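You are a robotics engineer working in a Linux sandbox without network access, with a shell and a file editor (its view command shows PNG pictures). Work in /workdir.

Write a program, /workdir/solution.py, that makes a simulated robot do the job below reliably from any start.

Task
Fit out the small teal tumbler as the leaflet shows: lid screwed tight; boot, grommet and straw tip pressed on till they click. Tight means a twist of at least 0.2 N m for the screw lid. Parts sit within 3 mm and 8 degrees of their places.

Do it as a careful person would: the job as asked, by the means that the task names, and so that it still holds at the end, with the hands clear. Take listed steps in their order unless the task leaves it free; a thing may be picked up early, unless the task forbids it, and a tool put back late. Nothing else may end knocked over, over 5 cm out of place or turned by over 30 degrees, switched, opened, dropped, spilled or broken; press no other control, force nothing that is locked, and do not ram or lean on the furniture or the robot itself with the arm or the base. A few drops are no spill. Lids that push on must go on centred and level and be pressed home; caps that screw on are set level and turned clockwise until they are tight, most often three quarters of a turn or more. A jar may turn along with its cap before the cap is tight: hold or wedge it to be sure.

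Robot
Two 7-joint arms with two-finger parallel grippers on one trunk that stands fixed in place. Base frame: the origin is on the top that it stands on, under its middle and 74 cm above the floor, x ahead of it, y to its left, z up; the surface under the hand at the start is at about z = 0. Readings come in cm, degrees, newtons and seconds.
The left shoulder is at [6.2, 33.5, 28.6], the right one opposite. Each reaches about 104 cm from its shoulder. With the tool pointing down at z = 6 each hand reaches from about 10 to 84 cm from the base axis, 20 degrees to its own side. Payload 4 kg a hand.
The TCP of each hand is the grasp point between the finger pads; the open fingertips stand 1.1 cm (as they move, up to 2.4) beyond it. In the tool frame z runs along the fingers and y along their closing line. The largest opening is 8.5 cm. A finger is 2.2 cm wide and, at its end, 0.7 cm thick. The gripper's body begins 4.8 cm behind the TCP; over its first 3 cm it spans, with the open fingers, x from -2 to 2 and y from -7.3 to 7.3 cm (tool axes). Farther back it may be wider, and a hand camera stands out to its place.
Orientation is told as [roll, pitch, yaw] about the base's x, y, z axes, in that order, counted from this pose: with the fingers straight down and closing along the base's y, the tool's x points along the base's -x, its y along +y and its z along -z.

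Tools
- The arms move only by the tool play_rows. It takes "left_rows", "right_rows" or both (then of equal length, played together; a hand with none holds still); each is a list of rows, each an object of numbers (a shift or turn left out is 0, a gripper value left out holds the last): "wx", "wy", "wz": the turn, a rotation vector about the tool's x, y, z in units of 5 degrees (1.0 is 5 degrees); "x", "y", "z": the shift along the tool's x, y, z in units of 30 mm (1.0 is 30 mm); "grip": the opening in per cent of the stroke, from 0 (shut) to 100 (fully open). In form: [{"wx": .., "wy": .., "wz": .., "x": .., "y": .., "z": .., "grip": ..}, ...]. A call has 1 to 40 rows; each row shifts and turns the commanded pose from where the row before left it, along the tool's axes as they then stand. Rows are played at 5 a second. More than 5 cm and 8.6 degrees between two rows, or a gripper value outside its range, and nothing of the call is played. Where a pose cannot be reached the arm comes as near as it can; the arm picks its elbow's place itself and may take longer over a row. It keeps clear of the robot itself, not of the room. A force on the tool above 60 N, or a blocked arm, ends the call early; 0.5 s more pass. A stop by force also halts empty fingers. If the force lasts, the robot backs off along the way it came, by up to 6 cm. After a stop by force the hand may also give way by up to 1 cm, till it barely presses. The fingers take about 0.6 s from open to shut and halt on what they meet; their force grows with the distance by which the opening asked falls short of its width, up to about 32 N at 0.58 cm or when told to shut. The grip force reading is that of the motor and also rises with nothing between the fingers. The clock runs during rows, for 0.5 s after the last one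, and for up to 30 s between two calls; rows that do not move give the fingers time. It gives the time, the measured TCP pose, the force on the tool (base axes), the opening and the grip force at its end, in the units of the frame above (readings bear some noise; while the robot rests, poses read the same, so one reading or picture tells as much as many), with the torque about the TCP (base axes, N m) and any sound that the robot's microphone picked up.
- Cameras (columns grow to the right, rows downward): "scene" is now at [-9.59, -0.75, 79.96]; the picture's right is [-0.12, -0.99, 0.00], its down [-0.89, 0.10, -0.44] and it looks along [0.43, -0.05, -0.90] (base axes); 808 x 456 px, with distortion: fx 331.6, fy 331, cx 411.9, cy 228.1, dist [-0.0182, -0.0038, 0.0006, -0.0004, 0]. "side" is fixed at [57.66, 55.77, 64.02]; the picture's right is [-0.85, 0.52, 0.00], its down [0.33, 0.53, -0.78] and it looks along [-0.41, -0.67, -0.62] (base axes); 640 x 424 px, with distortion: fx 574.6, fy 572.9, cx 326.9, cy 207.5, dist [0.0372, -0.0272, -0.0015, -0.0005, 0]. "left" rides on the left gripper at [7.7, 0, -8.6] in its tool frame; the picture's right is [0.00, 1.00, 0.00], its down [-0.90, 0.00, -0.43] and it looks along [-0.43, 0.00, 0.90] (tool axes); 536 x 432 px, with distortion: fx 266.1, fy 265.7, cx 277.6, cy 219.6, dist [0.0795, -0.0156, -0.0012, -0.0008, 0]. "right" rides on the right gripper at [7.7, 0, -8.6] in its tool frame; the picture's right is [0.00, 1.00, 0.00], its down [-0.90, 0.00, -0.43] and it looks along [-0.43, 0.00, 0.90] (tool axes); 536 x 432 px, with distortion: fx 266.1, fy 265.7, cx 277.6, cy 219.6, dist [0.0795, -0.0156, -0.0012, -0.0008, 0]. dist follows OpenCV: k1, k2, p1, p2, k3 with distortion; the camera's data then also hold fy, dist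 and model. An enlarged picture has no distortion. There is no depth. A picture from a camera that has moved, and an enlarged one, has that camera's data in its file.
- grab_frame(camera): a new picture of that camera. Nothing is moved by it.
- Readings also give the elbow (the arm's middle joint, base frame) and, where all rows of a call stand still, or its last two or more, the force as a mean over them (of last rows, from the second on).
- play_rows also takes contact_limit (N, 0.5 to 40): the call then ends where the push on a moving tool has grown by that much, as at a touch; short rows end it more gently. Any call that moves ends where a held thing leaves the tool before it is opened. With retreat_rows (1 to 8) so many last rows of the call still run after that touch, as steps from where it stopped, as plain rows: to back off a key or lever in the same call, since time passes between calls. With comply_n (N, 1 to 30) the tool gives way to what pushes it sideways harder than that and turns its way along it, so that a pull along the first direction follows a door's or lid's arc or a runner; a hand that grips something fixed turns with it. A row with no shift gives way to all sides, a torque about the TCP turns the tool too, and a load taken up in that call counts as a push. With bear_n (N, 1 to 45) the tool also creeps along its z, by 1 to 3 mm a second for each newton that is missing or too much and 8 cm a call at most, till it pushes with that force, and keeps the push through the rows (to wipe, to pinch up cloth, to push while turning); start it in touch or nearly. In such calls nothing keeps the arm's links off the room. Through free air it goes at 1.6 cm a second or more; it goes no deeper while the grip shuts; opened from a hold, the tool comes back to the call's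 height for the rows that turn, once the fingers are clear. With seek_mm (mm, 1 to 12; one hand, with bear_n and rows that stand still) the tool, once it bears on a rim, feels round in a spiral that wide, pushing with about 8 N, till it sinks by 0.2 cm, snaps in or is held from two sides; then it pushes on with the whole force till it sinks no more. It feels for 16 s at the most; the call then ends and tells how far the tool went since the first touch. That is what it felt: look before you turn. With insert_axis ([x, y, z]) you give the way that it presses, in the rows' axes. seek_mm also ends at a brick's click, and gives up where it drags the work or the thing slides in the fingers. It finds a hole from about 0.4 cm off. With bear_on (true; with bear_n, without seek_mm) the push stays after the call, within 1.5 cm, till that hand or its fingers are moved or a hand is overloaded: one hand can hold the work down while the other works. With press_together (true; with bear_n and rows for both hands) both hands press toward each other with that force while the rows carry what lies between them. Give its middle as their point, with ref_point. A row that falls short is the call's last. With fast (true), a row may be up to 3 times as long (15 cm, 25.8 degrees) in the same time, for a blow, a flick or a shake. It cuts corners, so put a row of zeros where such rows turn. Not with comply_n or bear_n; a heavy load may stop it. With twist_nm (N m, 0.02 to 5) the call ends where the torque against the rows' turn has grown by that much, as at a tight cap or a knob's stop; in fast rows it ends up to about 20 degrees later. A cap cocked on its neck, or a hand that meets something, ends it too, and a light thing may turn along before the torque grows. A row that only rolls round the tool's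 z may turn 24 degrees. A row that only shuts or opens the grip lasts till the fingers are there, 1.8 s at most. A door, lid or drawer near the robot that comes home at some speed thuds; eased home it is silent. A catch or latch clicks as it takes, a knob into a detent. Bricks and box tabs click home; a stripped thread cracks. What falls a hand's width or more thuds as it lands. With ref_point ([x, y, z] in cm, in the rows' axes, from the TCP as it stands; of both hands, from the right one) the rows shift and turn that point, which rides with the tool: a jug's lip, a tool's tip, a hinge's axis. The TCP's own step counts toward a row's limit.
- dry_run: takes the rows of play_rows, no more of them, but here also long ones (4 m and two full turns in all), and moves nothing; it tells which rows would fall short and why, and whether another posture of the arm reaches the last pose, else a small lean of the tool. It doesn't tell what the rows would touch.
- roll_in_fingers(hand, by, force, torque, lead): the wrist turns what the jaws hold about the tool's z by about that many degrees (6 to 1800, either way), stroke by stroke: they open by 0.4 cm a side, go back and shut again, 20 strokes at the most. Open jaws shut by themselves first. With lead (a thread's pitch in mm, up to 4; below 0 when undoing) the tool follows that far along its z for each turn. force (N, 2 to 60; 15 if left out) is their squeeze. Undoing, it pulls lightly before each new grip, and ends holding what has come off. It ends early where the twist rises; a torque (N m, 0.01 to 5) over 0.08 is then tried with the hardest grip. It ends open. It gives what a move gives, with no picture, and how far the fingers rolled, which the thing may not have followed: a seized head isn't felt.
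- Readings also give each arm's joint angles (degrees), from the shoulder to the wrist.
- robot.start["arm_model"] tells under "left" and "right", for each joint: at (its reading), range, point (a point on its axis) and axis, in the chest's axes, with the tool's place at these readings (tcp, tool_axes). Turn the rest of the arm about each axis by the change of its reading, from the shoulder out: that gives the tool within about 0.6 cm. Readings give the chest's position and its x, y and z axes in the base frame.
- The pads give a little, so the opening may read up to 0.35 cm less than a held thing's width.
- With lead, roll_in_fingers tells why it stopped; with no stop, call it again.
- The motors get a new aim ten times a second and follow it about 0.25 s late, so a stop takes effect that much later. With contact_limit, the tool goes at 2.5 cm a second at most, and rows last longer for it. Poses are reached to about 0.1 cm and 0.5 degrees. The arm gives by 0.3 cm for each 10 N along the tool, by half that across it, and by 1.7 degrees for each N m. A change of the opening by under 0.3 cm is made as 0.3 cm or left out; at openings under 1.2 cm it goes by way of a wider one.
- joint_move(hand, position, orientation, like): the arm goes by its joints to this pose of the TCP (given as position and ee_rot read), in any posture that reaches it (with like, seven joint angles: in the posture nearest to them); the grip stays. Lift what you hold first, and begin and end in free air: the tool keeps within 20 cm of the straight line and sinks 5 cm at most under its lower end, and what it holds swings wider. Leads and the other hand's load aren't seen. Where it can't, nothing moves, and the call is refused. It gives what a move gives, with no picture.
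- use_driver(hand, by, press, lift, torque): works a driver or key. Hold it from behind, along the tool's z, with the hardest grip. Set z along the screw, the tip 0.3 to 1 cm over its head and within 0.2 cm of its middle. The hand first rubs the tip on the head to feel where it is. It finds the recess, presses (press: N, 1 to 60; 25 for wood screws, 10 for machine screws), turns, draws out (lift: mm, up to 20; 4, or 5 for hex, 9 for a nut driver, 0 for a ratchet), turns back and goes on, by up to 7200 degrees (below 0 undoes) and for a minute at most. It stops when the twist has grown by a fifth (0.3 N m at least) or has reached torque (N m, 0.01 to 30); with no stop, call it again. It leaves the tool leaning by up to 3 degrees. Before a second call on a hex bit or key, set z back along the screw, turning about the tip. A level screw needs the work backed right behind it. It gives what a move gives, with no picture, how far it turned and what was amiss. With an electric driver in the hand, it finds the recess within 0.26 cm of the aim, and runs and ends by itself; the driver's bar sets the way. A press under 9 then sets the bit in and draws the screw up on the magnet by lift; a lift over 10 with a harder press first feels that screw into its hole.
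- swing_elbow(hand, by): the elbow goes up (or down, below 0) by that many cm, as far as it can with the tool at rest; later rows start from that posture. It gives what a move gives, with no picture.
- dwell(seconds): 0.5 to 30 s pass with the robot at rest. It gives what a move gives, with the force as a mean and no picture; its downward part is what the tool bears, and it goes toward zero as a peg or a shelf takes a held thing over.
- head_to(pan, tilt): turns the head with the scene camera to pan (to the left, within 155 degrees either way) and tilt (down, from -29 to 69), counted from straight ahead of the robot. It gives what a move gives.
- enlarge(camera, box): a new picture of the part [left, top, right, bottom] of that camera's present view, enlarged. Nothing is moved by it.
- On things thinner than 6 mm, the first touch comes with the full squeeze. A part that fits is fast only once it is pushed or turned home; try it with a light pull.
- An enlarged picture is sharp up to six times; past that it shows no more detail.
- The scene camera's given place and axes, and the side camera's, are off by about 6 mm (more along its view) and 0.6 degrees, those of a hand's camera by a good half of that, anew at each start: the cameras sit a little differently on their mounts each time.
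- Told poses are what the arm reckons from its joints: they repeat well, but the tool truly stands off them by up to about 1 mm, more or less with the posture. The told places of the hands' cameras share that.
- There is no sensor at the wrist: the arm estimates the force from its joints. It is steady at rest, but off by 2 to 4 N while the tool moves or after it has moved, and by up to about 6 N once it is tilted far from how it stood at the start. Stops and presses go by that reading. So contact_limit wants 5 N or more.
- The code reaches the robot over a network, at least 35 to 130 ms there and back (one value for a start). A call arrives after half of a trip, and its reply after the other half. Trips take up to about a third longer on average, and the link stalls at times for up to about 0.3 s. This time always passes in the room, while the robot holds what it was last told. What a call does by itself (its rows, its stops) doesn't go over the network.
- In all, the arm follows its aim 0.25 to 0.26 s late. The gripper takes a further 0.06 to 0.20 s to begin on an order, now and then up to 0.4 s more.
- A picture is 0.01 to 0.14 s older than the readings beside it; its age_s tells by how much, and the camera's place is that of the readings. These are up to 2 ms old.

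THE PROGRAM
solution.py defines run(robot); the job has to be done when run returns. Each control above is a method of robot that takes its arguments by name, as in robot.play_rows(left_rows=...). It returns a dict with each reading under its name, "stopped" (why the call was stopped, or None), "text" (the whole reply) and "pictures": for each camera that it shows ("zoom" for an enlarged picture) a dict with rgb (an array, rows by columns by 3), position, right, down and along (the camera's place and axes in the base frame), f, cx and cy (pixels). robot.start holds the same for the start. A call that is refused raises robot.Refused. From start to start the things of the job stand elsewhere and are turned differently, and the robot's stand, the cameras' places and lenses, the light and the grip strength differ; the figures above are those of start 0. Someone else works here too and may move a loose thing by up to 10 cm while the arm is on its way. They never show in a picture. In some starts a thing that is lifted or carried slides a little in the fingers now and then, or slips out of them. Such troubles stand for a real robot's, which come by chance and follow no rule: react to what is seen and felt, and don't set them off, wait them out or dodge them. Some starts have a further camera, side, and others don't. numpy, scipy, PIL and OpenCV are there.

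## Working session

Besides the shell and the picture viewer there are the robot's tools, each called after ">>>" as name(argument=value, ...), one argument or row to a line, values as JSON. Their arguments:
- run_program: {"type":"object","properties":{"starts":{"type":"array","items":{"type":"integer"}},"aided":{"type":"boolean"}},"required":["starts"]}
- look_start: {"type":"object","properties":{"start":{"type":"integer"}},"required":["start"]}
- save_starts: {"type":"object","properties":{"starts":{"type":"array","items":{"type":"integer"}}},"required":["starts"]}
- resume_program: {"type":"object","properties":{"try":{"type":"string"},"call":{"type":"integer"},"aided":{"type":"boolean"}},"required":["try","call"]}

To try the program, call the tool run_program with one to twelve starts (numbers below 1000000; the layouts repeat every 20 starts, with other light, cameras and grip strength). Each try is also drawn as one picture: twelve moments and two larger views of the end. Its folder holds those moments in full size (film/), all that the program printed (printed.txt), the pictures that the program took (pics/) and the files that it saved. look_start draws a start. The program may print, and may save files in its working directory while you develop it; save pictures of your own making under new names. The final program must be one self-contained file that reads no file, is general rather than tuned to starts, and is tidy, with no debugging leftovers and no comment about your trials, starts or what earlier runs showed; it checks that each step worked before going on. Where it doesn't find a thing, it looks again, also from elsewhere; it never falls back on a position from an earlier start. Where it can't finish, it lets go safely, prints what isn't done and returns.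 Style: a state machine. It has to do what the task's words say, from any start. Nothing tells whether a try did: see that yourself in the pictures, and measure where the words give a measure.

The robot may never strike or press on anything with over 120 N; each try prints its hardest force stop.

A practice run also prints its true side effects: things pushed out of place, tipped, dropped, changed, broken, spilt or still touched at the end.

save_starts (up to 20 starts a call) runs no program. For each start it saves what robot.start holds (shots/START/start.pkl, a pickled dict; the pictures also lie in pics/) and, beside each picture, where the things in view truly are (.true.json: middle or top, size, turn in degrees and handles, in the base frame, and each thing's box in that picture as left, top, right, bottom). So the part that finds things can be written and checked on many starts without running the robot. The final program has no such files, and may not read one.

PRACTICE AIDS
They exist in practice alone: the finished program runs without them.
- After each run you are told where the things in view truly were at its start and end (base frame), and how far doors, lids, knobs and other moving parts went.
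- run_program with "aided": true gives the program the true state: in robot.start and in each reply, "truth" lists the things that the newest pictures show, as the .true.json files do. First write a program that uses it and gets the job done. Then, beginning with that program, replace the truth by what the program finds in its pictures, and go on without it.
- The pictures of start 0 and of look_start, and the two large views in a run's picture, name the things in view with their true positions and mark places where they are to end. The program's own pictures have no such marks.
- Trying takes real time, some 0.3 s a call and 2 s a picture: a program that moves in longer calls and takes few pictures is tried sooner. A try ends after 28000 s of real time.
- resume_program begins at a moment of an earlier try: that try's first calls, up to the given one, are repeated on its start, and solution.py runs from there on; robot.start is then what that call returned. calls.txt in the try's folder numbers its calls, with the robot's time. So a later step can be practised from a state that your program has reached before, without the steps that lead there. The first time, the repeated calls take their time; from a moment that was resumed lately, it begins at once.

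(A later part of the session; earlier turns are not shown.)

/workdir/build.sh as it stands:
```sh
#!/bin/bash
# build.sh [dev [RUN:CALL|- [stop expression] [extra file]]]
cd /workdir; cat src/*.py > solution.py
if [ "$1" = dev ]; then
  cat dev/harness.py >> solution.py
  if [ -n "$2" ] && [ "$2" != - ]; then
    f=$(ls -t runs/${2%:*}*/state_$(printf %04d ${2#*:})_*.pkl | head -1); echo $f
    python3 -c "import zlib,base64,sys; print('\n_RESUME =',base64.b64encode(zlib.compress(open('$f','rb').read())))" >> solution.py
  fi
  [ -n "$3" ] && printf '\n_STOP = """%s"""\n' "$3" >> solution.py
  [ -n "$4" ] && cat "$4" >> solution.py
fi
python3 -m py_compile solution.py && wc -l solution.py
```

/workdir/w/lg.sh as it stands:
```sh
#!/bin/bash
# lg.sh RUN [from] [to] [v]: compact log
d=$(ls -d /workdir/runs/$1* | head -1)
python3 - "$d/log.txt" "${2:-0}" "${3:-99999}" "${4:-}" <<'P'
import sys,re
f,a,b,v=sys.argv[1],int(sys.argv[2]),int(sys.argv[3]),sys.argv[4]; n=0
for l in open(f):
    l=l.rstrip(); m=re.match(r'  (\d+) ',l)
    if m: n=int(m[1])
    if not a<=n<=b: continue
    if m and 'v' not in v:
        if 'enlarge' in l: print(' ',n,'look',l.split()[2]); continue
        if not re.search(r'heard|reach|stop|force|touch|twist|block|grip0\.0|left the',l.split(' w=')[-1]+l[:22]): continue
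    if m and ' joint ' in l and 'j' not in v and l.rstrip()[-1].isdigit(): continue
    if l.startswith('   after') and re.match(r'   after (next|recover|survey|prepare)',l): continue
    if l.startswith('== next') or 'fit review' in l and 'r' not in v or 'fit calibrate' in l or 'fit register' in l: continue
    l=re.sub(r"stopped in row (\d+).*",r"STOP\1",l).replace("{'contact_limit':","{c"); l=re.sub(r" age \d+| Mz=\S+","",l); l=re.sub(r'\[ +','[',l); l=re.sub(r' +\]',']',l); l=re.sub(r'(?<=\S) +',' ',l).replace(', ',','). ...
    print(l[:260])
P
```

```bash
cd /workdir; bash w/lg.sh 055_start591 122 178 v | cut -c1-220 | grep -v " joint "; echo; bash w/lg.sh 055_start595 160 205 | cut -c1-220
```

```text
  123 l grip8.5 t=196.7 p=[23.59,17.87,10.87] r=[0.0,0.0,89.8] F=[0.5,2.2,-1.5] w=8.53 T[23.6,17.8,2.9]/0 T[23.3,-6.4,6.8]/0
  124 enlarge left [105,52,452,332]
     fit look_for:seal score 0.93 shown 1.00 step [0.02 0. -0.06] [-0.11 -0.05 -0.]
     look_for 0.77 seal at [23.59 17.88 2.88] err [-0.01 0.08 -0.02] tilt 0.1/0
     fit settled:seal score 0.55 shown 1.00 step [0.11 -0.01 0.] [0. -0. -0.]
     fit settled:seal score 0.93 shown 1.00 step [-0. 0. -0.] [-0. -0. -0.]
   after inspect cpu 1.5: seal at [23.59 17.85 2.94] err [-0.01 0.05 0.04] tilt 0.0/0
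== pick seal [124]
  127 r grip2.5 t=204.7 p=[33.98,-45.02,46.96] r=[0.0,0.1,-179.8] F=[-1.8,0.6,-0.7] w=2.55 T[23.6,17.8,2.9]/0 T[23.3,-6.4,6.8]/0
  132 enlarge right [152,171,331,314]
     fit pick:seal score 0.92 shown 0.83 step [0.04 -0.01 0.01] [-0. 0. -0.]
  133 r n2 t=215.5 p=[25.3,16.79,7.28] r=[0.1,-0.1,-121.7] F=[-0.7,-0.1,-0.7] w=2.55 T[23.6,17.8,2.9]/0 T[23.3,-6.4,6.8]/0
  134 r n5 t=217.1 p=[25.33,16.75,5.32] r=[0.1,-0.1,-121.7] F=[-1.5,1.7,1.1] w=2.55 T[23.6,17.8,2.9]/0 T[23.3,-6.4,6.8]/0 {c 7}
  135 r grip0.0 t=218.2 p=[25.33,16.74,5.31] r=[0.1,-0.1,-121.7] F=[-1.5,1.1,1.0] w=1.09 T[23.7,17.7,3.0]/1 T[23.3,-6.4,6.8]/0
  136 r n10 t=220.8 p=[25.31,16.82,9.29] r=[0.1,-0.1,-121.7] F=[-2.8,0.5,-1.4] w=1.09 T[23.6,17.8,7.0]/1 T[23.3,-6.4,6.8]/0 {c 15}
   after pick cpu 0.6: seal at [23.61 17.91 6.92] err [0.01 0.11 -0.08] tilt 0.0/1
== line_up seal [136]
  140 r n2 t=227.2 p=[25.15,-5.93,20.43] r=[0.0,-0.2,-75.1] F=[-1.2,0.6,-2.0] w=1.09 T[23.2,-6.5,18.1]/1 T[23.3,-6.4,6.8]/0
  141 enlarge right [137,162,333,320]
     fit see_hold score 0.82 shown 0.63 step [-0.05 0.13 -0.] [1.11 0.26 -0.24]
     fit see_hold score 0.82 shown 0.63 step [-0.03 0.15 -0.06] [0.99 0.78 0.07]
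     fit cup_shift score 0.73 shown 0.48 step [0.14 0.14 -0.] [-0. 0. -0.]
     held seal at [23.32 -6.45 18.11] err [0.12 0.05 0.01] tilt 1.2/1 | top handle at [22.64 -7.44 8.51] err [0.14 0.26 0.11] tilt 0.0/0
  142 r n3 t=228.6 p=[25.16,-5.79,17.07] r=[0.0,-0.2,-75.1] F=[-1.8,1.7,1.7] w=1.09 T[23.2,-6.3,14.7]/1 T[23.3,-6.4,6.8]/0
  143 enlarge right [149,179,326,322]
     fit see_hold score 0.85 shown 0.63 step [0.02 -0.02 -0.] [0.1 0.19 0.21]
     fit see_hold score 0.84 shown 0.64 step [0.04 -0.01 -0.03] [-0. 0.53 0.25]
     fit cup_shift score 0.62 shown 0.34 step [0. -0.02 -0.] [-0. 0.01 0.]
     held seal at [23.3 -6.28 14.76] err [0.1 0.02 0.06] tilt 1.4/1 | top handle at [22.64 -7.45 8.51] err [0.14 0.25 0.11] tilt 0.0/0
   after line_up cpu 0.6: seal at [23.3 -6.28 14.76] err [0.1 0.02 0.06] tilt 1.4/1
== insert seal [143]
  144 r n2 t=229.8 p=[25.14,-5.76,16.73] r=[0.0,-0.2,-75.1] F=[-0.6,1.2,1.5] w=1.09 T[23.2,-6.3,14.4]/1 T[23.3,-6.4,6.8]/0
  145 r n2 t=230.8 p=[25.25,-5.78,16.52] r=[0.0,-0.2,-75.1] F=[-1.3,-0.3,1.6] w=1.09 T[23.3,-6.3,14.2]/1 T[23.3,-6.4,6.8]/0
  146 r n2 t=231.7 p=[25.17,-5.76,16.27] r=[0.0,-0.2,-75.1] F=[-0.6,1.3,2.4] w=1.09 T[23.2,-6.3,13.9]/1 T[23.3,-6.4,6.8]/0
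  147 r n9 t=233.4 p=[25.22,-5.79,15.71] r=[0.0,-0.2,-75.1] F=[-1.0,-0.7,2.4] w=1.09 T[23.3,-6.3,13.4]/1 T[23.3,-6.4,6.8]/0 {c 6.0} STOP6
  148 r n6 t=234.6 p=[25.25,-5.75,15.7] r=[0.0,-0.2,-75.1] F=[-1.8,-0.4,-0.1] w=1.09 T[23.3,-6.3,13.4]/1 T[23.3,-6.4,6.8]/0 {c 6.0} STOP3
!! seal: it catches on the way in
  149 r n4 t=235.9 p=[25.14,-5.89,17.82] r=[0.1,0.3,-75.1] F=[-1.5,0.9,-0.1] w=1.09 T[23.2,-6.4,15.5]/1 T[23.3,-6.4,6.8]/0
   after insert cpu 0.0: seal at [23.28 -6.36 15.5] err [0.08 0.04 0.] tilt 1.5/1
== line_up seal [149]
  151 r n2 t=237.9 p=[25.16,-5.79,20.37] r=[0.1,0.1,-75.0] F=[-2.3,-0.6,-0.5] w=1.09 T[23.2,-6.3,18.0]/1 T[23.3,-6.4,6.8]/0
  152 enlarge right [139,164,334,321]
     fit see_hold score 0.84 shown 0.62 step [-0.05 -0.01 -0.] [-0.04 0.07 -0.21]
     fit see_hold score 0.84 shown 0.63 step [-0.03 -0. -0.04] [-0.22 0.38 -0.16]
     fit cup_shift score 0.73 shown 0.47 step [-0.02 0.01 -0.] [-0. 0.01 0.]
     held seal at [23.31 -6.32 18.06] err [0.11 0.08 0.06] tilt 1.4/1 | top handle at [22.62 -7.45 8.51] err [0.12 0.25 0.11] tilt 0.0/0
  153 r n3 t=239.3 p=[25.12,-5.78,17.06] r=[-0.1,-0.1,-75.5] F=[-2.2,-0.4,0.3] w=1.09 T[23.2,-6.3,14.7]/1 T[23.3,-6.4,6.8]/0
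  154 enlarge right [149,180,325,322]
     fit see_hold score 0.88 shown 0.63 step [0.01 -0.01 -0.01] [0.06 -0.14 0.11]
     fit see_hold score 0.88 shown 0.63 step [0.03 0. -0.05] [-0.13 0.21 0.17]
     fit cup_shift score 0.63 shown 0.33 step [0.03 -0.03 -0.] [0. 0. 0.]
     held seal at [23.25 -6.3 14.76] err [0.05 0. 0.06] tilt 1.5/1 | top handle at [22.65 -7.47 8.51] err [0.15 0.23 0.11] tilt 0.0/0
   after line_up cpu 0.6: seal at [23.25 -6.3 14.76] err [0.05 0. 0.06] tilt 1.5/1
== insert seal [154]
  155 r n2 t=240.6 p=[25.15,-5.59,16.74] r=[-0.1,-0.1,-75.5] F=[-2.1,-0.9,1.0] w=1.09 T[23.2,-6.2,14.4]/1 T[23.3,-6.4,6.8]/0
  156 r n2 t=241.5 p=[25.18,-5.68,16.47] r=[-0.1,-0.1,-75.5] F=[-1.9,0.7,-0.6] w=1.09 T[23.2,-6.2,14.2]/1 T[23.3,-6.4,6.8]/0
  157 r n2 t=242.4 p=[25.17,-5.63,16.19] r=[-0.1,-0.1,-75.5] F=[-2.8,-0.8,-0.9] w=1.09 T[23.2,-6.2,13.9]/1 T[23.3,-6.4,6.8]/0
  158 r n9 t=244.0 p=[25.18,-5.63,15.83] r=[-0.1,-0.1,-75.5] F=[-2.7,0.3,0.9] w=1.09 T[23.2,-6.2,13.5]/1 T[23.3,-6.4,6.8]/0 {c 6.0} STOP5
  159 r n7 t=245.2 p=[25.19,-5.62,15.82] r=[-0.1,0.0,-75.0] F=[-2.8,-0.2,-0.4] w=1.09 T[23.2,-6.2,13.5]/2 T[23.3,-6.4,6.8]/0 {c 6.0} STOP3
!! seal: it catches on the way in
  160 r n4 t=246.6 p=[25.19,-5.63,17.81] r=[0.0,0.0,-75.4] F=[-2.6,-0.4,-2.2] w=1.09 T[23.2,-6.2,15.5]/2 T[23.3,-6.4,6.8]/0
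   after insert cpu 0.0: seal at [23.32 -6.15 15.51] err [0.12 0.05 0.01] tilt 1.4/2
== line_up seal [160]
  162 r n2 t=248.6 p=[25.27,-5.74,20.35] r=[0.0,0.2,-75.4] F=[-2.4,0.7,-1.8] w=1.09 T[23.3,-6.3,18.0]/2 T[23.3,-6.4,6.8]/0
  163 enlarge right [139,165,334,322]
     fit see_hold score 0.82 shown 0.63 step [0.01 -0.02 -0.] [0.2 0.21 0.13]
     fit see_hold score 0.82 shown 0.64 step [0.03 -0.01 -0.04] [0.02 0.58 0.18]
     fit cup_shift score 0.72 shown 0.47 step [-0.02 0.04 -0.] [-0. 0.01 0.]
     held seal at [23.38 -6.24 18.06] err [0.08 0.06 0.06] tilt 1.8/2 | top handle at [22.62 -7.43 8.51] err [0.12 0.27 0.11] tilt 0.0/0
  164 r n3 t=250.0 p=[25.07,-5.69,17.08] r=[1.5,-0.8,-74.9] F=[-0.7,0.0,0.1] w=1.09 T[23.2,-6.3,14.7]/0 T[23.3,-6.4,6.8]/0
  165 enlarge right [148,181,323,322]
     fit see_hold score 0.86 shown 0.63 step [0. 0.04 -0.] [-0.13 0.27 0.07]
     fit see_hold score 0.86 shown 0.63 step [0.01 0.04 -0.01] [-0.16 0.38 0.03]
     fit cup_shift score 0.65 shown 0.30 step [0.03 -0.02 0.] [0. 0. 0.]
     held seal at [23.28 -6.21 14.73] err [0.08 0.09 0.03] tilt 0.2/0 | top handle at [22.66 -7.46 8.51] err [0.16 0.24 0.11] tilt 0.0/0
   after line_up cpu 0.5: seal at [23.28 -6.21 14.73] err [0.08 0.09 0.03] tilt 0.2/0
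== insert seal [165]
  166 r n2 t=251.2 p=[25.18,-5.87,16.76] r=[1.5,-0.8,-74.9] F=[-1.6,0.8,0.8] w=1.09 T[23.3,-6.5,14.4]/0 T[23.3,-6.4,6.8]/0
  167 r n2 t=252.1 p=[25.15,-5.88,16.56] r=[1.5,-0.8,-74.9] F=[-0.4,1.5,-0.2] w=1.09 T[23.3,-6.5,14.2]/0 T[23.3,-6.4,6.8]/0
  168 r n2 t=253.1 p=[25.16,-5.88,16.25] r=[1.5,-0.8,-74.9] F=[-1.0,-1.6,-0.1] w=1.09 T[23.3,-6.5,13.9]/0 T[23.3,-6.4,6.8]/0
  169 r n9 t=255.2 p=[25.18,-5.84,15.38] r=[1.5,-0.8,-74.9] F=[-0.1,0.4,0.7] w=1.09 T[23.3,-6.4,13.0]/0 T[23.3,-6.4,6.8]/0 {c 6.0} STOP8
  170 r n4 t=256.4 p=[25.18,-5.87,15.38] r=[1.5,-0.7,-74.9] F=[-0.2,-0.5,0.4] w=1.09 T[23.3,-6.5,13.0]/0 T[23.3,-6.4,6.8]/0 {c 6.0} STOP3
  171 r grip1.6 t=257.3 p=[25.18,-5.87,15.37] r=[1.4,-1.2,-74.9] F=[-0.8,0.0,0.4] w=1.56 T[23.2,-6.4,12.9]/0 T[23.3,-6.4,6.8]/0
  172 r n2 t=258.3 p=[25.18,-5.85,15.06] r=[1.4,-1.2,-74.9] F=[0.0,-0.4,0.9] w=1.56 T[23.2,-6.4,12.9]/0 T[23.3,-6.4,6.8]/0
  173 r n2 t=259.2 p=[25.23,-5.88,14.84] r=[1.4,-1.2,-74.9] F=[-0.7,0.1,0.9] w=1.56 T[23.2,-6.4,12.9]/0 T[23.3,-6.4,6.8]/0
  174 r grip2.5 t=260.2 p=[25.23,-5.88,14.84] r=[1.4,-1.2,-74.9] F=[-0.7,0.3,0.6] w=2.48 T[23.2,-6.4,12.9]/0 T[23.3,-6.4,6.8]/0
  175 r n6 t=261.9 p=[25.16,-5.92,18.82] r=[1.4,-1.2,-74.9] F=[-2.0,0.1,-1.5] w=2.48 T[23.2,-6.4,12.9]/0 T[23.3,-6.4,6.8]/0
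   after insert cpu 0.0: seal at [23.34 -6.27 12.93] err [0.14 0.13 0.03] tilt 0.0/0
== check seal [175]

  163 look right
     fit pick:seal score 0.93 shown 0.83 step [-0.01 0.11 -0.] [0. -0. 0.]
  166 r grip0.0 t=265.0 p=[27.53,23.15,5.28] r=[-0.1,-0.2,-120.6] F=[-1.4,2.3,1.2] w=1.12 T[25.8,24.1,3.0]/2 T[32.8,2.2,6.8]/0
   after pick cpu 0.6: seal at [25.82 24.21 7.] err [0.02 0.01 0.] tilt 0.0/2
== line_up seal [167]
  171 look right
     fit see_hold score 0.82 shown 0.66 step [0.02 -0.03 -0.] [0.97 -1.03 0.08]
     fit see_hold score 0.81 shown 0.66 step [0.02 -0.03 -0.] [0.98 -1.15 0.11]
     fit cup_shift score 0.61 shown 0.47 step [0.1 0.2 0.] [-0. -0.01 -0.]
     held seal at [32.8 2.2 18.06] err [0. 0.1 0.06] tilt 1.0/1 | top handle at [32.25 1.2 8.51] err [0.25 0.3 0.11] tilt 0.0/0
  173 look right
     fit see_hold score 0.86 shown 0.65 step [-0.03 0.01 -0.] [-0.01 -0.34 -0.28]
     fit see_hold score 0.86 shown 0.66 step [-0.03 0.01 -0.01] [-0.07 -0.27 -0.18]
     fit cup_shift score 0.68 shown 0.31 step [-0.02 -0.06 0.] [0. -0. -0.]
     held seal at [32.95 2.36 14.71] err [0.05 0.06 0.01] tilt 1.2/1 | top handle at [32.23 1.13 8.51] err [0.23 0.23 0.11] tilt 0.0/0
   after line_up cpu 0.6: seal at [32.95 2.36 14.71] err [0.05 0.06 0.01] tilt 1.2/1
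== insert seal [173]
  177 r n9 t=278.2 p=[34.75,1.36,15.79] r=[0.1,0.2,-120.0] F=[-2.2,-0.1,1.6] w=1.08 T[33.0,2.4,13.5]/1 T[32.9,2.3,6.8]/0 {c 6.0} STOP6
  178 r n6 t=279.4 p=[34.7,1.35,15.77] r=[0.0,0.1,-120.1] F=[-2.1,0.7,1.7] w=1.08 T[33.0,2.3,13.4]/1 T[32.9,2.3,6.8]/0 {c 6.0} STOP3
!! seal: it catches on the way in
   after insert cpu 0.0: seal at [32.89 2.32 15.51] err [-0.01 0.02 0.01] tilt 1.9/2
== line_up seal [179]
  182 look right
     fit see_hold score 0.78 shown 0.68 step [0.04 -0.03 0.] [-0.25 0.35 0.35]
     fit see_hold score 0.79 shown 0.69 step [0.03 -0.04 0.04] [-0.08 0.11 0.18]
     fit cup_shift score 0.64 shown 0.46 step [0.01 0.08 0.] [-0. -0. 0.]
     held seal at [32.92 2.38 18.04] err [0.02 0.08 0.04] tilt 0.9/1 | top handle at [32.24 1.21 8.51] err [0.24 0.31 0.11] tilt 0.0/0
  184 look right
     fit see_hold score 0.86 shown 0.68 step [-0.02 -0.03 0.] [0.19 -0.35 -0.1]
     fit see_hold score 0.86 shown 0.67 step [-0.02 -0.03 0.01] [0.23 -0.46 -0.19]
     fit cup_shift score 0.67 shown 0.33 step [-0.02 -0.03 0.] [0. 0. 0.]
     held seal at [32.88 2.4 14.73] err [-0.02 0.1 0.03] tilt 1.2/1 | top handle at [32.22 1.18 8.51] err [0.22 0.28 0.11] tilt 0.0/0
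   after line_up cpu 0.5: seal at [32.88 2.4 14.73] err [-0.02 0.1 0.03] tilt 1.2/1
== insert seal [184]
  188 r n9 t=289.1 p=[34.79,1.48,15.91] r=[0.1,0.2,-120.2] F=[-1.9,-0.2,2.9] w=1.08 T[33.0,2.5,13.6]/1 T[32.9,2.3,6.8]/0 {c 6.0} STOP6
  189 r n7 t=290.5 p=[34.81,1.49,15.87] r=[-0.2,0.1,-120.1] F=[-1.1,0.4,1.4] w=1.08 T[33.0,2.5,13.6]/2 T[32.9,2.3,6.8]/0 {c 6.0} STOP4
!! seal: it catches on the way in
   after insert cpu 0.0: seal at [32.89 2.41 15.57] err [-0.01 0.11 0.07] tilt 1.7/2
== line_up seal [190]
  194 look right
     fit see_hold score 0.75 shown 0.65 step [-0.01 0.08 -0.] [-0.15 0.07 -0.07]
     fit see_hold score 0.75 shown 0.65 step [-0.01 0.09 -0.01] [-0.22 0.12 0.09]
     fit cup_shift score 0.65 shown 0.52 step [0.12 -0.1 0.] [-0. 0. 0.]
     held seal at [32.9 2.26 18.06] err [-0. -0.04 0.06] tilt 1.3/2 | top handle at [32.34 1.08 8.51] err [0.24 0.08 0.11] tilt 0.0/0
  196 look right
     fit see_hold score 0.74 shown 0.66 step [0.01 -0.04 -0.] [0.17 -0.2 0.04]
     fit see_hold score 0.74 shown 0.66 step [0.01 -0.04 -0.] [0.15 -0.25 0.02]
     fit cup_shift score 0.62 shown 0.40 step [-0.03 0.02 0.] [-0.01 -0. -0.]
     held seal at [32.96 2.24 14.69] err [0.06 0.04 -0.01] tilt 1.5/2 | top handle at [32.31 1.1 8.51] err [0.21 0.1 0.11] tilt 0.0/0
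   after line_up cpu 0.5: seal at [32.96 2.24 14.69] err [0.06 0.04 -0.01] tilt 1.5/2
== insert seal [196]
  200 r n9 t=303.2 p=[33.37,0.3,15.36] r=[0.9,1.3,-164.8] F=[-1.5,-0.3,0.6] w=1.08 T[32.9,2.2,13.0]/0 T[32.9,2.2,6.8]/0 {c 6.0} STOP8
  201 r n4 t=304.5 p=[33.34,0.3,15.36] r=[0.9,1.3,-164.8] F=[-1.1,0.1,0.2] w=1.08 T[32.9,2.2,13.0]/0 T[32.9,2.3,6.8]/0 {c 6.0} STOP3
```

```bash
cd /workdir; bash w/lg.sh 055_start595 373 490 | cut -c1-160 | grep "look_for [0-9]\|!!\|grip0\|MOVED"; bash w/lg.sh 055_start595 560 620 | cut -c1-200 | grep -v "fit "
```

```text
!! straw: forced
  375 r grip0.0 t=589.6 p=[33.94,-23.46,22.06] r=[0.0,-0.1,-164.5] F=[-1.6,-0.7,0.1] w=0.0 T[28.4,-7.1,8.9]/0 T[33.0,2.3,6.8]/0
     look_for 0.56 straw at [24.64 -4.02 7.93] err [-3.76 3.08 -0.97] tilt 31.0/0
!! straw: it lies elsewhere
     look_for 0.70 straw at [28.34 -7.83 8.74] err [-0.06 -0.73 -0.16] tilt 4.5/0
!! straw: it lies elsewhere
     look_for 0.52 straw at [29.77 -5.48 7.96] err [1.37 1.62 -0.94] tilt 9.8/0
!! straw: it has moved
     look_for 0.56 straw at [28.34 -7.2 7.87] err [-0.06 -0.1 -1.03] tilt 9.5/0
!! straw: it lies elsewhere
     look_for 0.57 straw at [31.02 -5.24 2.53] err [2.62 1.86 -6.37] tilt 63.3/0
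!! straw: it lies elsewhere
     look_for 0.41 straw at [35.96 -8.94 2.33] err [7.56 -1.84 -6.57] tilt 85.3/0
     look_for 0.42 straw at [36.01 -9.09 2.16] err [7.61 -1.99 -6.74] tilt 93.7/0
!! straw: it lies elsewhere
     look_for 0.54 straw at [32.56 -8.65 7.83] err [4.16 -1.55 -1.07] tilt 30.0/0
!! straw: it lies elsewhere
     look_for 0.70 straw at [28.28 -7.11 8.88] err [-0.12 -0.01 -0.02] tilt 0.3/0
!! straw: it lies elsewhere
     look_for 0.85 straw at [28.42 -7.14 8.84] err [0.02 -0.04 -0.06] tilt 0.3/0
  483 r grip0.0 t=814.3 p=[28.33,-7.11,17.76] r=[-0.1,0.1,106.2] F=[-0.6,-0.2,0.9] w=0.8 T[28.3,-7.1,8.9]/0 T[33.0,2.3,6.8]/0
  562 look left
     look_for 0.57 daisy at [33.72 -7.54 1.64] err [0.02 -0.04 -0.16] tilt 90.0/90
  563 look left
     look_for 0.75 daisy at [33.7 -7.6 1.78] err [-0. -0.1 -0.02] tilt 90.1/90
   after inspect cpu 12.1: daisy at [33.7 -7.59 1.76] err [0. -0.09 -0.04] tilt 90.0/90
== pick daisy [563]
  569 look left
   after pick cpu 0.5: daisy at [33.73 -7.44 5.66] err [0.03 0.06 -0.04] tilt 90.0/90
== line_up daisy [573]
  578 look left
     held daisy at [33. 2.2 24.] err [-0.1 -0.1 -0.1] tilt 2.3/178 | top straw at [32.8 2.32 10.1] err [-0.2 0.02 -0.] tilt 0.4/0
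  580 look left
     held daisy at [32.73 2.28 24.02] err [-0.07 -0.12 -0.08] tilt 0.1/180 | top straw at [32.77 2.35 10.1] err [-0.23 0.05 -0.] tilt 0.3/0
   after line_up cpu 0.6: daisy at [32.73 2.28 24.02] err [-0.07 -0.12 -0.08] tilt 0.1/180
== insert daisy [580]
  586 l n7 t=1031.7 p=[31.29,3.35,16.66] r=[0.0,-37.1,-31.2] F=[1.1,2.4,0.6] w=3.52 T[32.9,2.4,15.3]/176 T[33.0,2.3,6.8]/0 {c 6.0} STOP6
  587 l n4 t=1033.0 p=[31.26,3.38,16.65] r=[0.1,-37.4,-31.3] F=[2.0,1.2,0.6] w=3.52 T[32.8,2.4,15.3]/176 T[33.0,2.3,6.8]/0 {c 6.0} STOP4
   after insert cpu 0.0: daisy at [32.76 2.34 15.25] err [-0.14 -0.06 -0.05] tilt 0.0/180
== check daisy [589]
  594 look left
  602 look right
     look_on_cup daisy at [32.87 2.27 15.32] err [-0.03 -0.13 0.02] tilt 0.1/180
!! daisy: no petal points along the handle
   after check cpu 2.0: daisy at [32.97 2.21 15.25] err [0.07 -0.19 -0.05] tilt 0.0/180
== check daisy [602]
  605 look right
  614 look left
     look_on_cup daisy at [33.01 2.44 15.35] err [0.11 0.04 0.05] tilt 0.2/180
!! daisy: no petal points along the handle
   after check cpu 1.9: daisy at [33.01 2.44 15.35] err [0.11 0.04 0.05] tilt 0.2/180
== pick daisy [614]
  618 look left
```

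```bash
cd /workdir; ./build.sh; python3 w/lint.py; cp solution.py w/final_056.py; grep -c "harness\|_log\|FORCED\|truth" solution.py
```

```text
2545 solution.py
unused arg hides eye 253
unused arg outline eye 268
0
```

>>> run_program(
  starts=[600,601,602,603,604,605,606,607,608,609,610,611],
)

```text
start 600: the program ran to its end; ended at 753 s after 447 calls; force stops 0; side effects: none; picture: runs/056_start600/film.png
truly, at the start (base frame, cm): silicone boot middle [21.5, -1.5, 1.3], turned -82.0 degrees; ring handle middle [23.3, 15.6, 5.9], turned -69.0 degrees; seal ring middle [20.2, 25.0, 2.9], turned -69.0 degrees; drinking straw middle [32.9, -24.4, 9.1], turned -108.0 degrees; daisy topper middle [23.8, -16.8, 3.2], turned -108.0 degrees; small teal tumbler middle [35.5, 17.6, 4.6], turned -57.0 degrees; screw lid middle [32.1, -15.8, 2.8], turned -73.0 degrees; straw grommet middle [25.5, -11.6, 2.0], turned -108.0 degrees; straw tip middle [22.1, -22.1, 3.9], turned -108.0 degrees; tumbler leaflet middle [54.3, -0.3, 13.3], turned -91.0 degrees; cup parts board middle [27.6, 21.1, 4.6], turned -69.0 degrees; lid parts board middle [29.5, -18.6, 1.7], turned -108.0 degrees
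truly, at the end (base frame, cm): silicone boot middle [21.5, -2.1, 1.3], turned -127.0 degrees; ring handle middle [20.1, -2.4, 8.4], turned -166.0 degrees; seal ring middle [21.5, -2.2, 12.9], turned -99.0 degrees; drinking straw middle [21.6, -2.1, 10.1], turned -74.0 degrees; daisy topper middle [21.5, -2.1, 15.3], turned -106.0 degrees; small teal tumbler middle [21.5, -2.1, 6.8], turned -166.0 degrees; screw lid middle [21.5, -2.1, 12.8], turned 135.0 degrees; straw grommet middle [21.5, -2.1, 14.0], turned -154.0 degrees; straw tip middle [21.5, -2.0, 19.4], turned -149.0 degrees
lid: it has moved
The tumbler is fitted out.

start 601: the program ran to its end; ended at 699 s after 439 calls; force stops 0; side effects: none; picture: runs/056_start601/film.png
truly, at the start (base frame, cm): silicone boot middle [25.3, 5.5, 1.3], turned -111.0 degrees; ring handle middle [24.3, 23.9, 5.9], turned -94.0 degrees; seal ring middle [25.5, 33.8, 2.9], turned -94.0 degrees; drinking straw middle [29.7, -18.2, 9.1], turned -106.0 degrees; daisy topper middle [20.4, -10.9, 3.2], turned -106.0 degrees; small teal tumbler middle [38.4, 32.6, 4.6], turned -98.0 degrees; screw lid middle [28.3, -9.7, 2.8], turned -141.0 degrees; straw grommet middle [21.9, -5.6, 2.0], turned -106.0 degrees; straw tip middle [18.9, -16.2, 3.9], turned -106.0 degrees; tumbler leaflet middle [54.2, 3.2, 13.3], turned -92.0 degrees; cup parts board middle [30.5, 27.1, 4.6], turned -94.0 degrees; lid parts board middle [26.2, -12.5, 1.7], turned -106.0 degrees; mica tub middle [61.5, -57.0, 3.5], turned -74.0 degrees
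truly, at the end (base frame, cm): silicone boot middle [25.8, 5.8, 1.3], turned -156.0 degrees; ring handle middle [24.5, 5.4, 8.4], turned -165.0 degrees; seal ring middle [25.8, 5.8, 12.9], turned 161.0 degrees; drinking straw middle [25.8, 5.8, 10.1], turned -134.0 degrees; daisy topper middle [25.8, 5.8, 15.3], turned -44.0 degrees; small teal tumbler middle [25.8, 5.8, 6.8], turned 16.0 degrees; screw lid middle [25.8, 5.8, 12.8], turned 39.0 degrees; straw grommet middle [25.8, 5.8, 14.0], turned -90.0 degrees; straw tip middle [25.8, 5.8, 19.4], turned -152.0 degrees
The tumbler is fitted out.

start 602: the program ran to its end; ended at 708 s after 441 calls; force stops 0; side effects: none; picture: runs/056_start602/film.png
truly, at the start (base frame, cm): silicone boot middle [27.3, -13.5, 1.3], turned -86.0 degrees; ring handle middle [26.4, 9.2, 5.9], turned -98.0 degrees; seal ring middle [28.3, 19.0, 2.9], turned -98.0 degrees; drinking straw middle [39.5, -34.5, 9.1], turned -87.0 degrees; daisy topper middle [28.2, -30.6, 3.2], turned -87.0 degrees; small teal tumbler middle [40.0, 1.9, 4.6], turned -100.0 degrees; screw lid middle [36.7, -21.4, 2.8], turned -123.0 degrees; straw grommet middle [27.9, -25.1, 2.0], turned -87.0 degrees; straw tip middle [28.5, -36.1, 3.9], turned -87.0 degrees; tumbler leaflet middle [59.0, -11.1, 13.3], turned -90.0 degrees; lid parts board middle [34.2, -30.2, 1.7], turned -87.0 degrees; cup parts board middle [32.9, 12.0, 4.6], turned -98.0 degrees
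truly, at the end (base frame, cm): silicone boot middle [27.5, -13.9, 1.3], turned -126.0 degrees; ring handle middle [26.0, -14.4, 8.4], turned -159.0 degrees; seal ring middle [27.5, -13.9, 12.9], turned -150.0 degrees; drinking straw middle [27.5, -13.8, 10.1], turned -69.0 degrees; daisy topper middle [27.5, -13.9, 15.3], turned -100.0 degrees; small teal tumbler middle [27.5, -13.9, 6.8], turned -71.0 degrees; screw lid middle [27.5, -13.9, 12.8], turned 107.0 degrees; straw grommet middle [27.5, -13.9, 14.0], turned -68.0 degrees; straw tip middle [27.5, -13.9, 19.4], turned -27.0 degrees
The tumbler is fitted out.

start 603: the program ran to its end; ended at 717 s after 441 calls; force stops 0; side effects: none; picture: runs/056_start603/film.png
truly, at the start (base frame, cm): silicone boot middle [18.8, -4.2, 1.3], turned -89.0 degrees; ring handle middle [20.4, 12.2, 5.9], turned -86.0 degrees; seal ring middle [20.2, 22.1, 2.9], turned -86.0 degrees; drinking straw middle [28.6, -28.1, 9.1], turned -106.0 degrees; daisy topper middle [19.2, -20.8, 3.2], turned -106.0 degrees; small teal tumbler middle [35.3, 10.7, 4.6], turned -6.0 degrees; screw lid middle [36.0, -15.6, 2.2], turned -9.0 degrees; straw grommet middle [20.7, -15.5, 2.0], turned -106.0 degrees; straw tip middle [17.7, -26.1, 3.9], turned -106.0 degrees; tumbler leaflet middle [51.0, -2.0, 13.3], turned -92.0 degrees; mica tub middle [56.5, -67.0, 3.5], turned -74.0 degrees; lid parts board middle [25.0, -22.5, 1.7], turned -106.0 degrees
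truly, at the end (base frame, cm): silicone boot middle [19.1, -4.7, 1.3], turned -137.0 degrees; ring handle middle [17.7, -4.9, 8.4], turned -170.0 degrees; seal ring middle [19.1, -4.7, 12.9], turned -76.0 degrees; drinking straw middle [19.2, -4.7, 10.1], turned -166.0 degrees; daisy topper middle [19.1, -4.7, 15.3], turned -110.0 degrees; small teal tumbler middle [19.1, -4.7, 6.8], turned -179.0 degrees; screw lid middle [19.1, -4.7, 12.8], turned -80.0 degrees; straw grommet middle [19.1, -4.7, 14.0], turned -90.0 degrees; straw tip middle [19.2, -4.7, 19.3], turned -72.0 degrees
The tumbler is fitted out.

start 604: the program ran to its end; ended at 706 s after 432 calls; force stops 0; side effects: none; picture: runs/056_start604/film.png
truly, at the start (base frame, cm): silicone boot middle [24.0, -10.6, 1.3], turned -70.0 degrees; ring handle middle [23.5, 5.2, 5.9], turned -87.0 degrees; seal ring middle [23.5, 15.1, 2.9], turned -87.0 degrees; drinking straw middle [34.9, -33.8, 9.1], turned -85.0 degrees; daisy topper middle [23.6, -30.3, 3.2], turned -85.0 degrees; small teal tumbler middle [32.6, 11.7, 4.6], turned -78.0 degrees; screw lid middle [31.8, -19.7, 2.4], turned 68.0 degrees; straw grommet middle [25.7, -19.9, 0.8], turned -159.0 degrees; straw tip middle [24.0, -35.8, 3.9], turned -85.0 degrees; tumbler leaflet middle [53.2, -10.1, 13.3], turned -91.0 degrees; cup parts board middle [29.3, 9.1, 4.6], turned -87.0 degrees; lid parts board middle [29.6, -29.8, 1.7], turned -85.0 degrees; mica tub middle [61.5, -72.0, 3.5], turned -74.0 degrees
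truly, at the end (base frame, cm): silicone boot middle [24.6, -10.9, 1.3], turned -118.0 degrees; ring handle middle [23.2, -11.1, 8.4], turned -169.0 degrees; seal ring middle [24.6, -10.9, 12.9], turned -165.0 degrees; drinking straw middle [24.5, -10.8, 10.1], turned -15.0 degrees; daisy topper middle [24.6, -10.9, 15.3], turned -108.0 degrees; small teal tumbler middle [24.6, -10.9, 6.8], turned 176.0 degrees; screw lid middle [24.6, -10.9, 12.8], turned -147.0 degrees; straw grommet middle [24.6, -10.9, 14.0], turned -144.0 degrees; straw tip middle [24.6, -10.8, 19.3], turned -90.0 degrees
The tumbler is fitted out.

start 605: the program ran to its end; ended at 738 s after 451 calls; force stops 0; side effects: none; picture: runs/056_start605/film.png
truly, at the start (base frame, cm): silicone boot middle [23.6, -3.1, 1.3], turned -78.0 degrees; ring handle middle [22.9, 13.4, 5.9], turned -89.0 degrees; seal ring middle [23.1, 23.3, 2.9], turned -89.0 degrees; drinking straw middle [32.5, -26.0, 9.1], turned -98.0 degrees; daisy topper middle [22.2, -20.0, 3.2], turned -98.0 degrees; small teal tumbler middle [32.0, 22.1, 4.6], turned -40.0 degrees; screw lid middle [34.2, -13.4, 2.8], turned 58.0 degrees; straw grommet middle [23.0, -14.5, 2.0], turned -98.0 degrees; straw tip middle [21.4, -25.4, 3.9], turned -98.0 degrees; tumbler leaflet middle [53.7, -3.3, 13.3], turned -85.0 degrees; mica tub middle [61.5, -62.0, 3.5], turned -74.0 degrees; lid parts board middle [28.2, -20.8, 1.7], turned -98.0 degrees; cup parts board middle [28.8, 17.2, 4.6], turned -89.0 degrees
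truly, at the end (base frame, cm): silicone boot middle [23.7, -3.0, 1.3], turned -120.0 degrees; ring handle middle [22.3, -3.3, 8.4], turned -163.0 degrees; seal ring middle [23.7, -2.9, 12.9], turned -85.0 degrees; drinking straw middle [23.8, -2.9, 10.1], turned -113.0 degrees; daisy topper middle [23.7, -3.0, 15.3], turned -104.0 degrees; small teal tumbler middle [23.7, -3.0, 6.8], turned -99.0 degrees; screw lid middle [23.7, -3.0, 12.8], turned -74.0 degrees; straw grommet middle [23.7, -3.0, 14.0], turned -104.0 degrees; straw tip middle [23.6, -3.0, 19.3], turned -138.0 degrees
tumbler: it catches on the way in
The tumbler is fitted out.

start 606: the program ran to its end; ended at 714 s after 436 calls; force stops 0; side effects: none; picture: runs/056_start606/film.png
truly, at the start (base frame, cm): silicone boot middle [21.7, -7.6, 1.3], turned -69.0 degrees; ring handle middle [23.1, 10.5, 5.9], turned -80.0 degrees; seal ring middle [21.8, 20.4, 2.9], turned -80.0 degrees; drinking straw middle [33.7, -30.0, 9.1], turned -89.0 degrees; daisy topper middle [22.6, -25.8, 3.2], turned -89.0 degrees; small teal tumbler middle [33.4, 12.0, 4.6], turned 23.0 degrees; screw lid middle [30.1, -22.4, 2.8], turned -62.0 degrees; straw grommet middle [22.5, -20.3, 2.0], turned -89.0 degrees; straw tip middle [22.7, -31.3, 3.9], turned -89.0 degrees; tumbler leaflet middle [52.8, -10.6, 13.3], turned -90.0 degrees; mica tub middle [61.5, -67.0, 3.5], turned -74.0 degrees; cup parts board middle [28.4, 15.2, 4.6], turned -80.0 degrees; lid parts board middle [28.6, -25.6, 1.7], turned -89.0 degrees
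truly, at the end (base frame, cm): silicone boot middle [22.0, -8.1, 1.3], turned -115.0 degrees; ring handle middle [20.7, -8.8, 8.4], turned -152.0 degrees; seal ring middle [22.0, -8.0, 12.9], turned -68.0 degrees; drinking straw middle [21.9, -8.0, 10.1], turned -71.0 degrees; daisy topper middle [22.0, -8.1, 15.3], turned -92.0 degrees; small teal tumbler middle [22.0, -8.1, 6.8], turned 179.0 degrees; screw lid middle [22.0, -8.1, 12.8], turned 161.0 degrees; straw grommet middle [22.0, -8.1, 14.0], turned -89.0 degrees; straw tip middle [22.0, -8.2, 19.3], turned -56.0 degrees
The tumbler is fitted out.

start 607: the program ran to its end; ended at 687 s after 432 calls; force stops 0; side effects: none; picture: runs/056_start607/film.png
truly, at the start (base frame, cm): silicone boot middle [21.5, -4.1, 1.3], turned -84.0 degrees; ring handle middle [23.2, 8.9, 5.9], turned -87.0 degrees; seal ring middle [23.2, 18.9, 2.9], turned -87.0 degrees; drinking straw middle [34.7, -29.7, 9.1], turned -88.0 degrees; daisy topper middle [23.5, -25.7, 3.2], turned -88.0 degrees; small teal tumbler middle [32.5, 17.9, 4.6], turned -16.0 degrees; screw lid middle [31.5, -20.5, 2.8], turned 105.0 degrees; straw grommet middle [23.3, -20.2, 2.0], turned -88.0 degrees; straw tip middle [23.7, -31.2, 3.9], turned -88.0 degrees; tumbler leaflet middle [54.4, -15.0, 13.3], turned -96.0 degrees; mica tub middle [61.5, -67.0, 3.5], turned -74.0 degrees; cup parts board middle [29.0, 12.9, 4.6], turned -87.0 degrees; lid parts board middle [29.5, -25.4, 1.7], turned -88.0 degrees
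truly, at the end (base frame, cm): silicone boot middle [21.5, -3.9, 1.3], turned -131.0 degrees; ring handle middle [20.1, -4.3, 8.4], turned -166.0 degrees; seal ring middle [21.5, -3.9, 12.9], turned -163.0 degrees; drinking straw middle [21.5, -3.9, 10.1], turned -89.0 degrees; daisy topper middle [21.5, -4.0, 15.3], turned -105.0 degrees; small teal tumbler middle [21.5, -3.9, 6.8], turned -1.0 degrees; screw lid middle [21.5, -3.9, 12.8], turned 29.0 degrees; straw grommet middle [21.5, -3.9, 14.0], turned -91.0 degrees; straw tip middle [21.5, -3.9, 19.4], turned -62.0 degrees
The tumbler is fitted out.

start 608: the program ran to its end; ended at 741 s after 461 calls; force stops 0; side effects: none; picture: runs/056_start608/film.png
truly, at the start (base frame, cm): silicone boot middle [22.8, 0.7, 1.3], turned -91.0 degrees; ring handle middle [22.0, 18.0, 5.9], turned -97.0 degrees; seal ring middle [23.7, 27.8, 2.9], turned -97.0 degrees; drinking straw middle [31.3, -25.0, 9.1], turned -95.0 degrees; daisy topper middle [20.7, -19.6, 3.2], turned -95.0 degrees; small teal tumbler middle [37.3, 25.8, 4.6], turned -107.0 degrees; screw lid middle [33.7, -20.4, 2.8], turned 173.0 degrees; straw grommet middle [22.6, -9.8, 1.0], turned -62.0 degrees; straw tip middle [20.2, -25.1, 3.9], turned -95.0 degrees; tumbler leaflet middle [53.1, -4.5, 13.3], turned -88.0 degrees; mica tub middle [61.5, -62.0, 3.5], turned -74.0 degrees
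truly, at the end (base frame, cm): silicone boot middle [23.2, 0.5, 1.3], turned -136.0 degrees; ring handle middle [21.8, 0.1, 8.4], turned -167.0 degrees; seal ring middle [23.2, 0.5, 12.9], turned 154.0 degrees; drinking straw middle [23.2, 0.6, 10.1], turned -124.0 degrees; daisy topper middle [23.2, 0.5, 15.3], turned -105.0 degrees; small teal tumbler middle [23.2, 0.5, 6.8], turned -16.0 degrees; screw lid middle [23.2, 0.5, 12.8], turned 54.0 degrees; straw grommet middle [23.2, 0.5, 14.0], turned -114.0 degrees; straw tip middle [23.2, 0.5, 19.4], turned -47.0 degrees
The tumbler is fitted out.

start 609: the program ran to its end; ended at 733 s after 455 calls; force stops 0; side effects: none; picture: runs/056_start609/film.png
truly, at the start (base frame, cm): silicone boot middle [26.7, -0.7, 1.3], turned -74.0 degrees; ring handle middle [26.1, 17.6, 5.9], turned -97.0 degrees; seal ring middle [27.8, 27.4, 2.9], turned -97.0 degrees; drinking straw middle [35.9, -26.9, 9.1], turned -101.0 degrees; daisy topper middle [25.9, -20.5, 3.2], turned -101.0 degrees; small teal tumbler middle [37.3, 16.2, 4.6], turned -46.0 degrees; screw lid middle [40.2, -20.8, 2.8], turned 122.0 degrees; straw grommet middle [26.9, -15.1, 2.0], turned -101.0 degrees; straw tip middle [24.9, -25.9, 3.9], turned -101.0 degrees; tumbler leaflet middle [61.5, 12.9, 13.3], turned -92.0 degrees; mica tub middle [66.5, -62.0, 3.5], turned -74.0 degrees; lid parts board middle [31.8, -21.6, 1.7], turned -101.0 degrees; cup parts board middle [32.5, 20.5, 4.6], turned -97.0 degrees
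truly, at the end (base frame, cm): silicone boot middle [27.2, -0.8, 1.3], turned -116.0 degrees; ring handle middle [25.8, -1.1, 8.4], turned -166.0 degrees; seal ring middle [27.2, -0.8, 12.9], turned -110.0 degrees; drinking straw middle [27.2, -0.8, 10.1], turned -111.0 degrees; daisy topper middle [27.2, -0.8, 15.3], turned -106.0 degrees; small teal tumbler middle [27.2, -0.8, 6.8], turned -176.0 degrees; screw lid middle [27.2, -0.8, 12.8], turned 3.0 degrees; straw grommet middle [27.2, -0.8, 14.0], turned -101.0 degrees; straw tip middle [27.1, -0.8, 19.4], turned -78.0 degrees
The tumbler is fitted out.

start 610: the program ran to its end; ended at 736 s after 433 calls; force stops 0; side effects: none; picture: runs/056_start610/film.png
truly, at the start (base frame, cm): silicone boot middle [26.8, -1.9, 1.3], turned -110.0 degrees; ring handle middle [27.4, 15.8, 5.9], turned -73.0 degrees; seal ring middle [25.0, 25.5, 2.9], turned -73.0 degrees; drinking straw middle [34.9, -27.5, 9.1], turned -104.0 degrees; daisy topper middle [25.3, -20.5, 3.2], turned -104.0 degrees; small teal tumbler middle [34.7, 22.2, 4.6], turned -177.0 degrees; screw lid middle [35.1, -17.4, 2.8], turned 74.0 degrees; straw grommet middle [26.6, -15.1, 2.0], turned -104.0 degrees; straw tip middle [24.0, -25.8, 3.9], turned -104.0 degrees; tumbler leaflet middle [59.3, -9.8, 13.3], turned -83.0 degrees; cup parts board middle [32.0, 21.1, 4.6], turned -73.0 degrees; lid parts board middle [31.1, -21.9, 1.7], turned -104.0 degrees; mica tub middle [66.5, -62.0, 3.5], turned -74.0 degrees
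truly, at the end (base frame, cm): silicone boot middle [27.1, -2.1, 1.3], turned -154.0 degrees; ring handle middle [25.7, -2.4, 8.4], turned -164.0 degrees; seal ring middle [27.1, -2.0, 12.9], turned -73.0 degrees; drinking straw middle [27.2, -2.1, 10.1], turned -88.0 degrees; daisy topper middle [27.1, -2.2, 15.3], turned -106.0 degrees; small teal tumbler middle [27.1, -2.1, 6.8], turned -163.0 degrees; screw lid middle [27.1, -2.1, 12.8], turned 3.0 degrees; straw grommet middle [27.1, -2.1, 14.0], turned -119.0 degrees; straw tip middle [27.0, -2.2, 19.3], turned -94.0 degrees
The tumbler is fitted out.

start 611: the program ran to its end; ended at 845 s after 528 calls; force stops 0; side effects: none; picture: runs/056_start611/film.png
truly, at the start (base frame, cm): silicone boot middle [23.2, -6.4, 1.3], turned -63.0 degrees; ring handle middle [24.9, 8.0, 5.9], turned -79.0 degrees; seal ring middle [23.6, 17.8, 2.9], turned -79.0 degrees; drinking straw middle [30.2, -31.5, 9.1], turned -100.0 degrees; daisy topper middle [20.1, -25.3, 3.2], turned -100.0 degrees; small teal tumbler middle [36.8, 21.1, 4.6], turned -108.0 degrees; screw lid middle [33.9, -19.6, 2.8], turned -175.0 degrees; straw grommet middle [24.1, -15.6, 0.9], turned -32.0 degrees; straw tip middle [19.2, -30.7, 3.9], turned -100.0 degrees; tumbler leaflet middle [56.6, -5.5, 13.3], turned -91.0 degrees; mica tub middle [61.5, -67.0, 3.5], turned -74.0 degrees; lid parts board middle [26.1, -26.3, 1.7], turned -100.0 degrees; cup parts board middle [30.2, 12.7, 4.6], turned -79.0 degrees
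truly, at the end (base frame, cm): silicone boot middle [30.1, -3.7, 1.3], turned -126.0 degrees; ring handle middle [28.7, -4.1, 8.4], turned -165.0 degrees; seal ring middle [30.1, -3.7, 12.9], turned -93.0 degrees; drinking straw middle [30.0, -3.7, 10.1], turned 10.0 degrees; daisy topper middle [30.2, -3.7, 15.3], turned -105.0 degrees; small teal tumbler middle [30.1, -3.7, 6.8], turned -99.0 degrees; screw lid middle [30.1, -3.7, 12.8], turned 96.0 degrees; straw grommet middle [30.1, -3.7, 14.0], turned 27.0 degrees; straw tip middle [30.2, -3.7, 19.3], turned 97.0 degrees
tumbler: it catches on the way in
tumbler: it catches on the way in
tip: the tumbler is not where it was
The tumbler is fitted out.
```

```bash
cd /workdir; ls runs/056_start611 | head; ls runs/056_start611/film | head -20; head -c 900 runs/056_start611/calls.txt; echo; grep -n -i "twist\|snap\|click\|thud" runs/056_start611/calls.txt | cut -c1-260 | head -20; tail -100 runs/056_start611/calls.txt | cut -c1-150 | grep -v joint_move | head -70
```

```text
calls.txt
film
film.png
pics
printed.txt
solution.py
00_0s.png
01_31s.png
02_80s.png
03_103s.png
04_150s.png
05_209s.png
06_292s.png
07_409s.png
08_565s.png
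09_662s.png
10_751s.png
11_845s.png
1 2.7 s joint_move
2 5.2 s joint_move
3 7.7 s joint_move
4 10.0 s joint_move
5 12.9 s joint_move
6 15.7 s joint_move
7 18.6 s joint_move
8 21.4 s joint_move
9 21.4 s grab_frame
10 22.8 s play_rows
11 22.9 s enlarge
12 24.1 s play_rows
13 24.2 s enlarge
14 25.4 s play_rows
15 25.5 s enlarge
16 25.9 s grab_frame
17 27.3 s play_rows
18 27.3 s enlarge
19 28.6 s play_rows
20 28.6 s enlarge
21 29.8 s play_rows
22 29.9 s enlarge
23 31.4 s head_to
24 31.4 s grab_frame
25 31.5 s enlarge
26 33.1 s enlarge
27 33.2 s enlarge
28 34.1 s enlarge
29 34.2 s enlarge
30 51.1 s joint_move
31 53.8 s joint_move
32 56.3 s joint_move
33 57.1 s play_rows
34 57.1 s enlarge
35 59.9 s play_rows
36 61.2 s joint_move
37 61.2 s enlarge
38 62.3 s play_rows
39 64.3 s play_rows
40 65.4 s play_rows
41 67.8 s play_rows
42 69.0 s joint_move
43 70.2 s joint_move
44 71.1 s play_rows
45 71.2 s enlarge
46 72.5 s play_rows
47 72
429 681.6 s play_rows
430 683.7 s play_rows
437 699.4 s play_rows
438 699.4 s enlarge
445 715.6 s play_rows
446 715.7 s enlarge
448 719.5 s play_rows
449 719.6 s enlarge
450 720.4 s enlarge
451 723.4 s play_rows
454 729.2 s enlarge
455 730.2 s play_rows
456 732.4 s play_rows
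457 733.5 s play_rows
458 736.1 s play_rows
460 739.7 s play_rows
461 739.8 s enlarge
462 740.7 s play_rows
463 741.6 s play_rows
467 750.5 s head_to
468 750.6 s grab_frame
469 750.7 s enlarge
470 750.9 s enlarge
471 751.1 s enlarge
472 751.2 s enlarge
473 751.4 s enlarge
477 768.8 s play_rows
478 768.9 s enlarge
479 770.2 s play_rows
480 770.3 s enlarge
481 771.5 s play_rows
482 772.4 s play_rows
483 773.4 s play_rows
484 774.4 s play_rows
485 776.2 s play_rows
486 777.6 s play_rows
487 778.5 s play_rows
488 779.5 s play_rows
489 780.5 s play_rows
490 781.4 s play_rows
491 782.4 s play_rows
492 783.3 s play_rows
493 785.1 s play_rows
494 787.0 s play_rows
499 800.3 s play_rows
500 800.4 s enlarge
501 801.9 s play_rows
503 804.5 s play_rows
504 804.6 s enlarge
505 808.1 s play_rows
506 808.2 s enlarge
507 809.3 s play_rows
508 810.3 s play_rows
509 811.2 s play_rows
510 812.4 s play_rows
511 813.5 s play_rows
512 816.9 s play_rows
513 817.9 s play_rows
514 818.8 s play_rows
515 820.0 s play_rows
516 821.1 s play_rows
517 822.7 s play_rows
524 838.3 s play_rows
525 838.3 s enlarge
```

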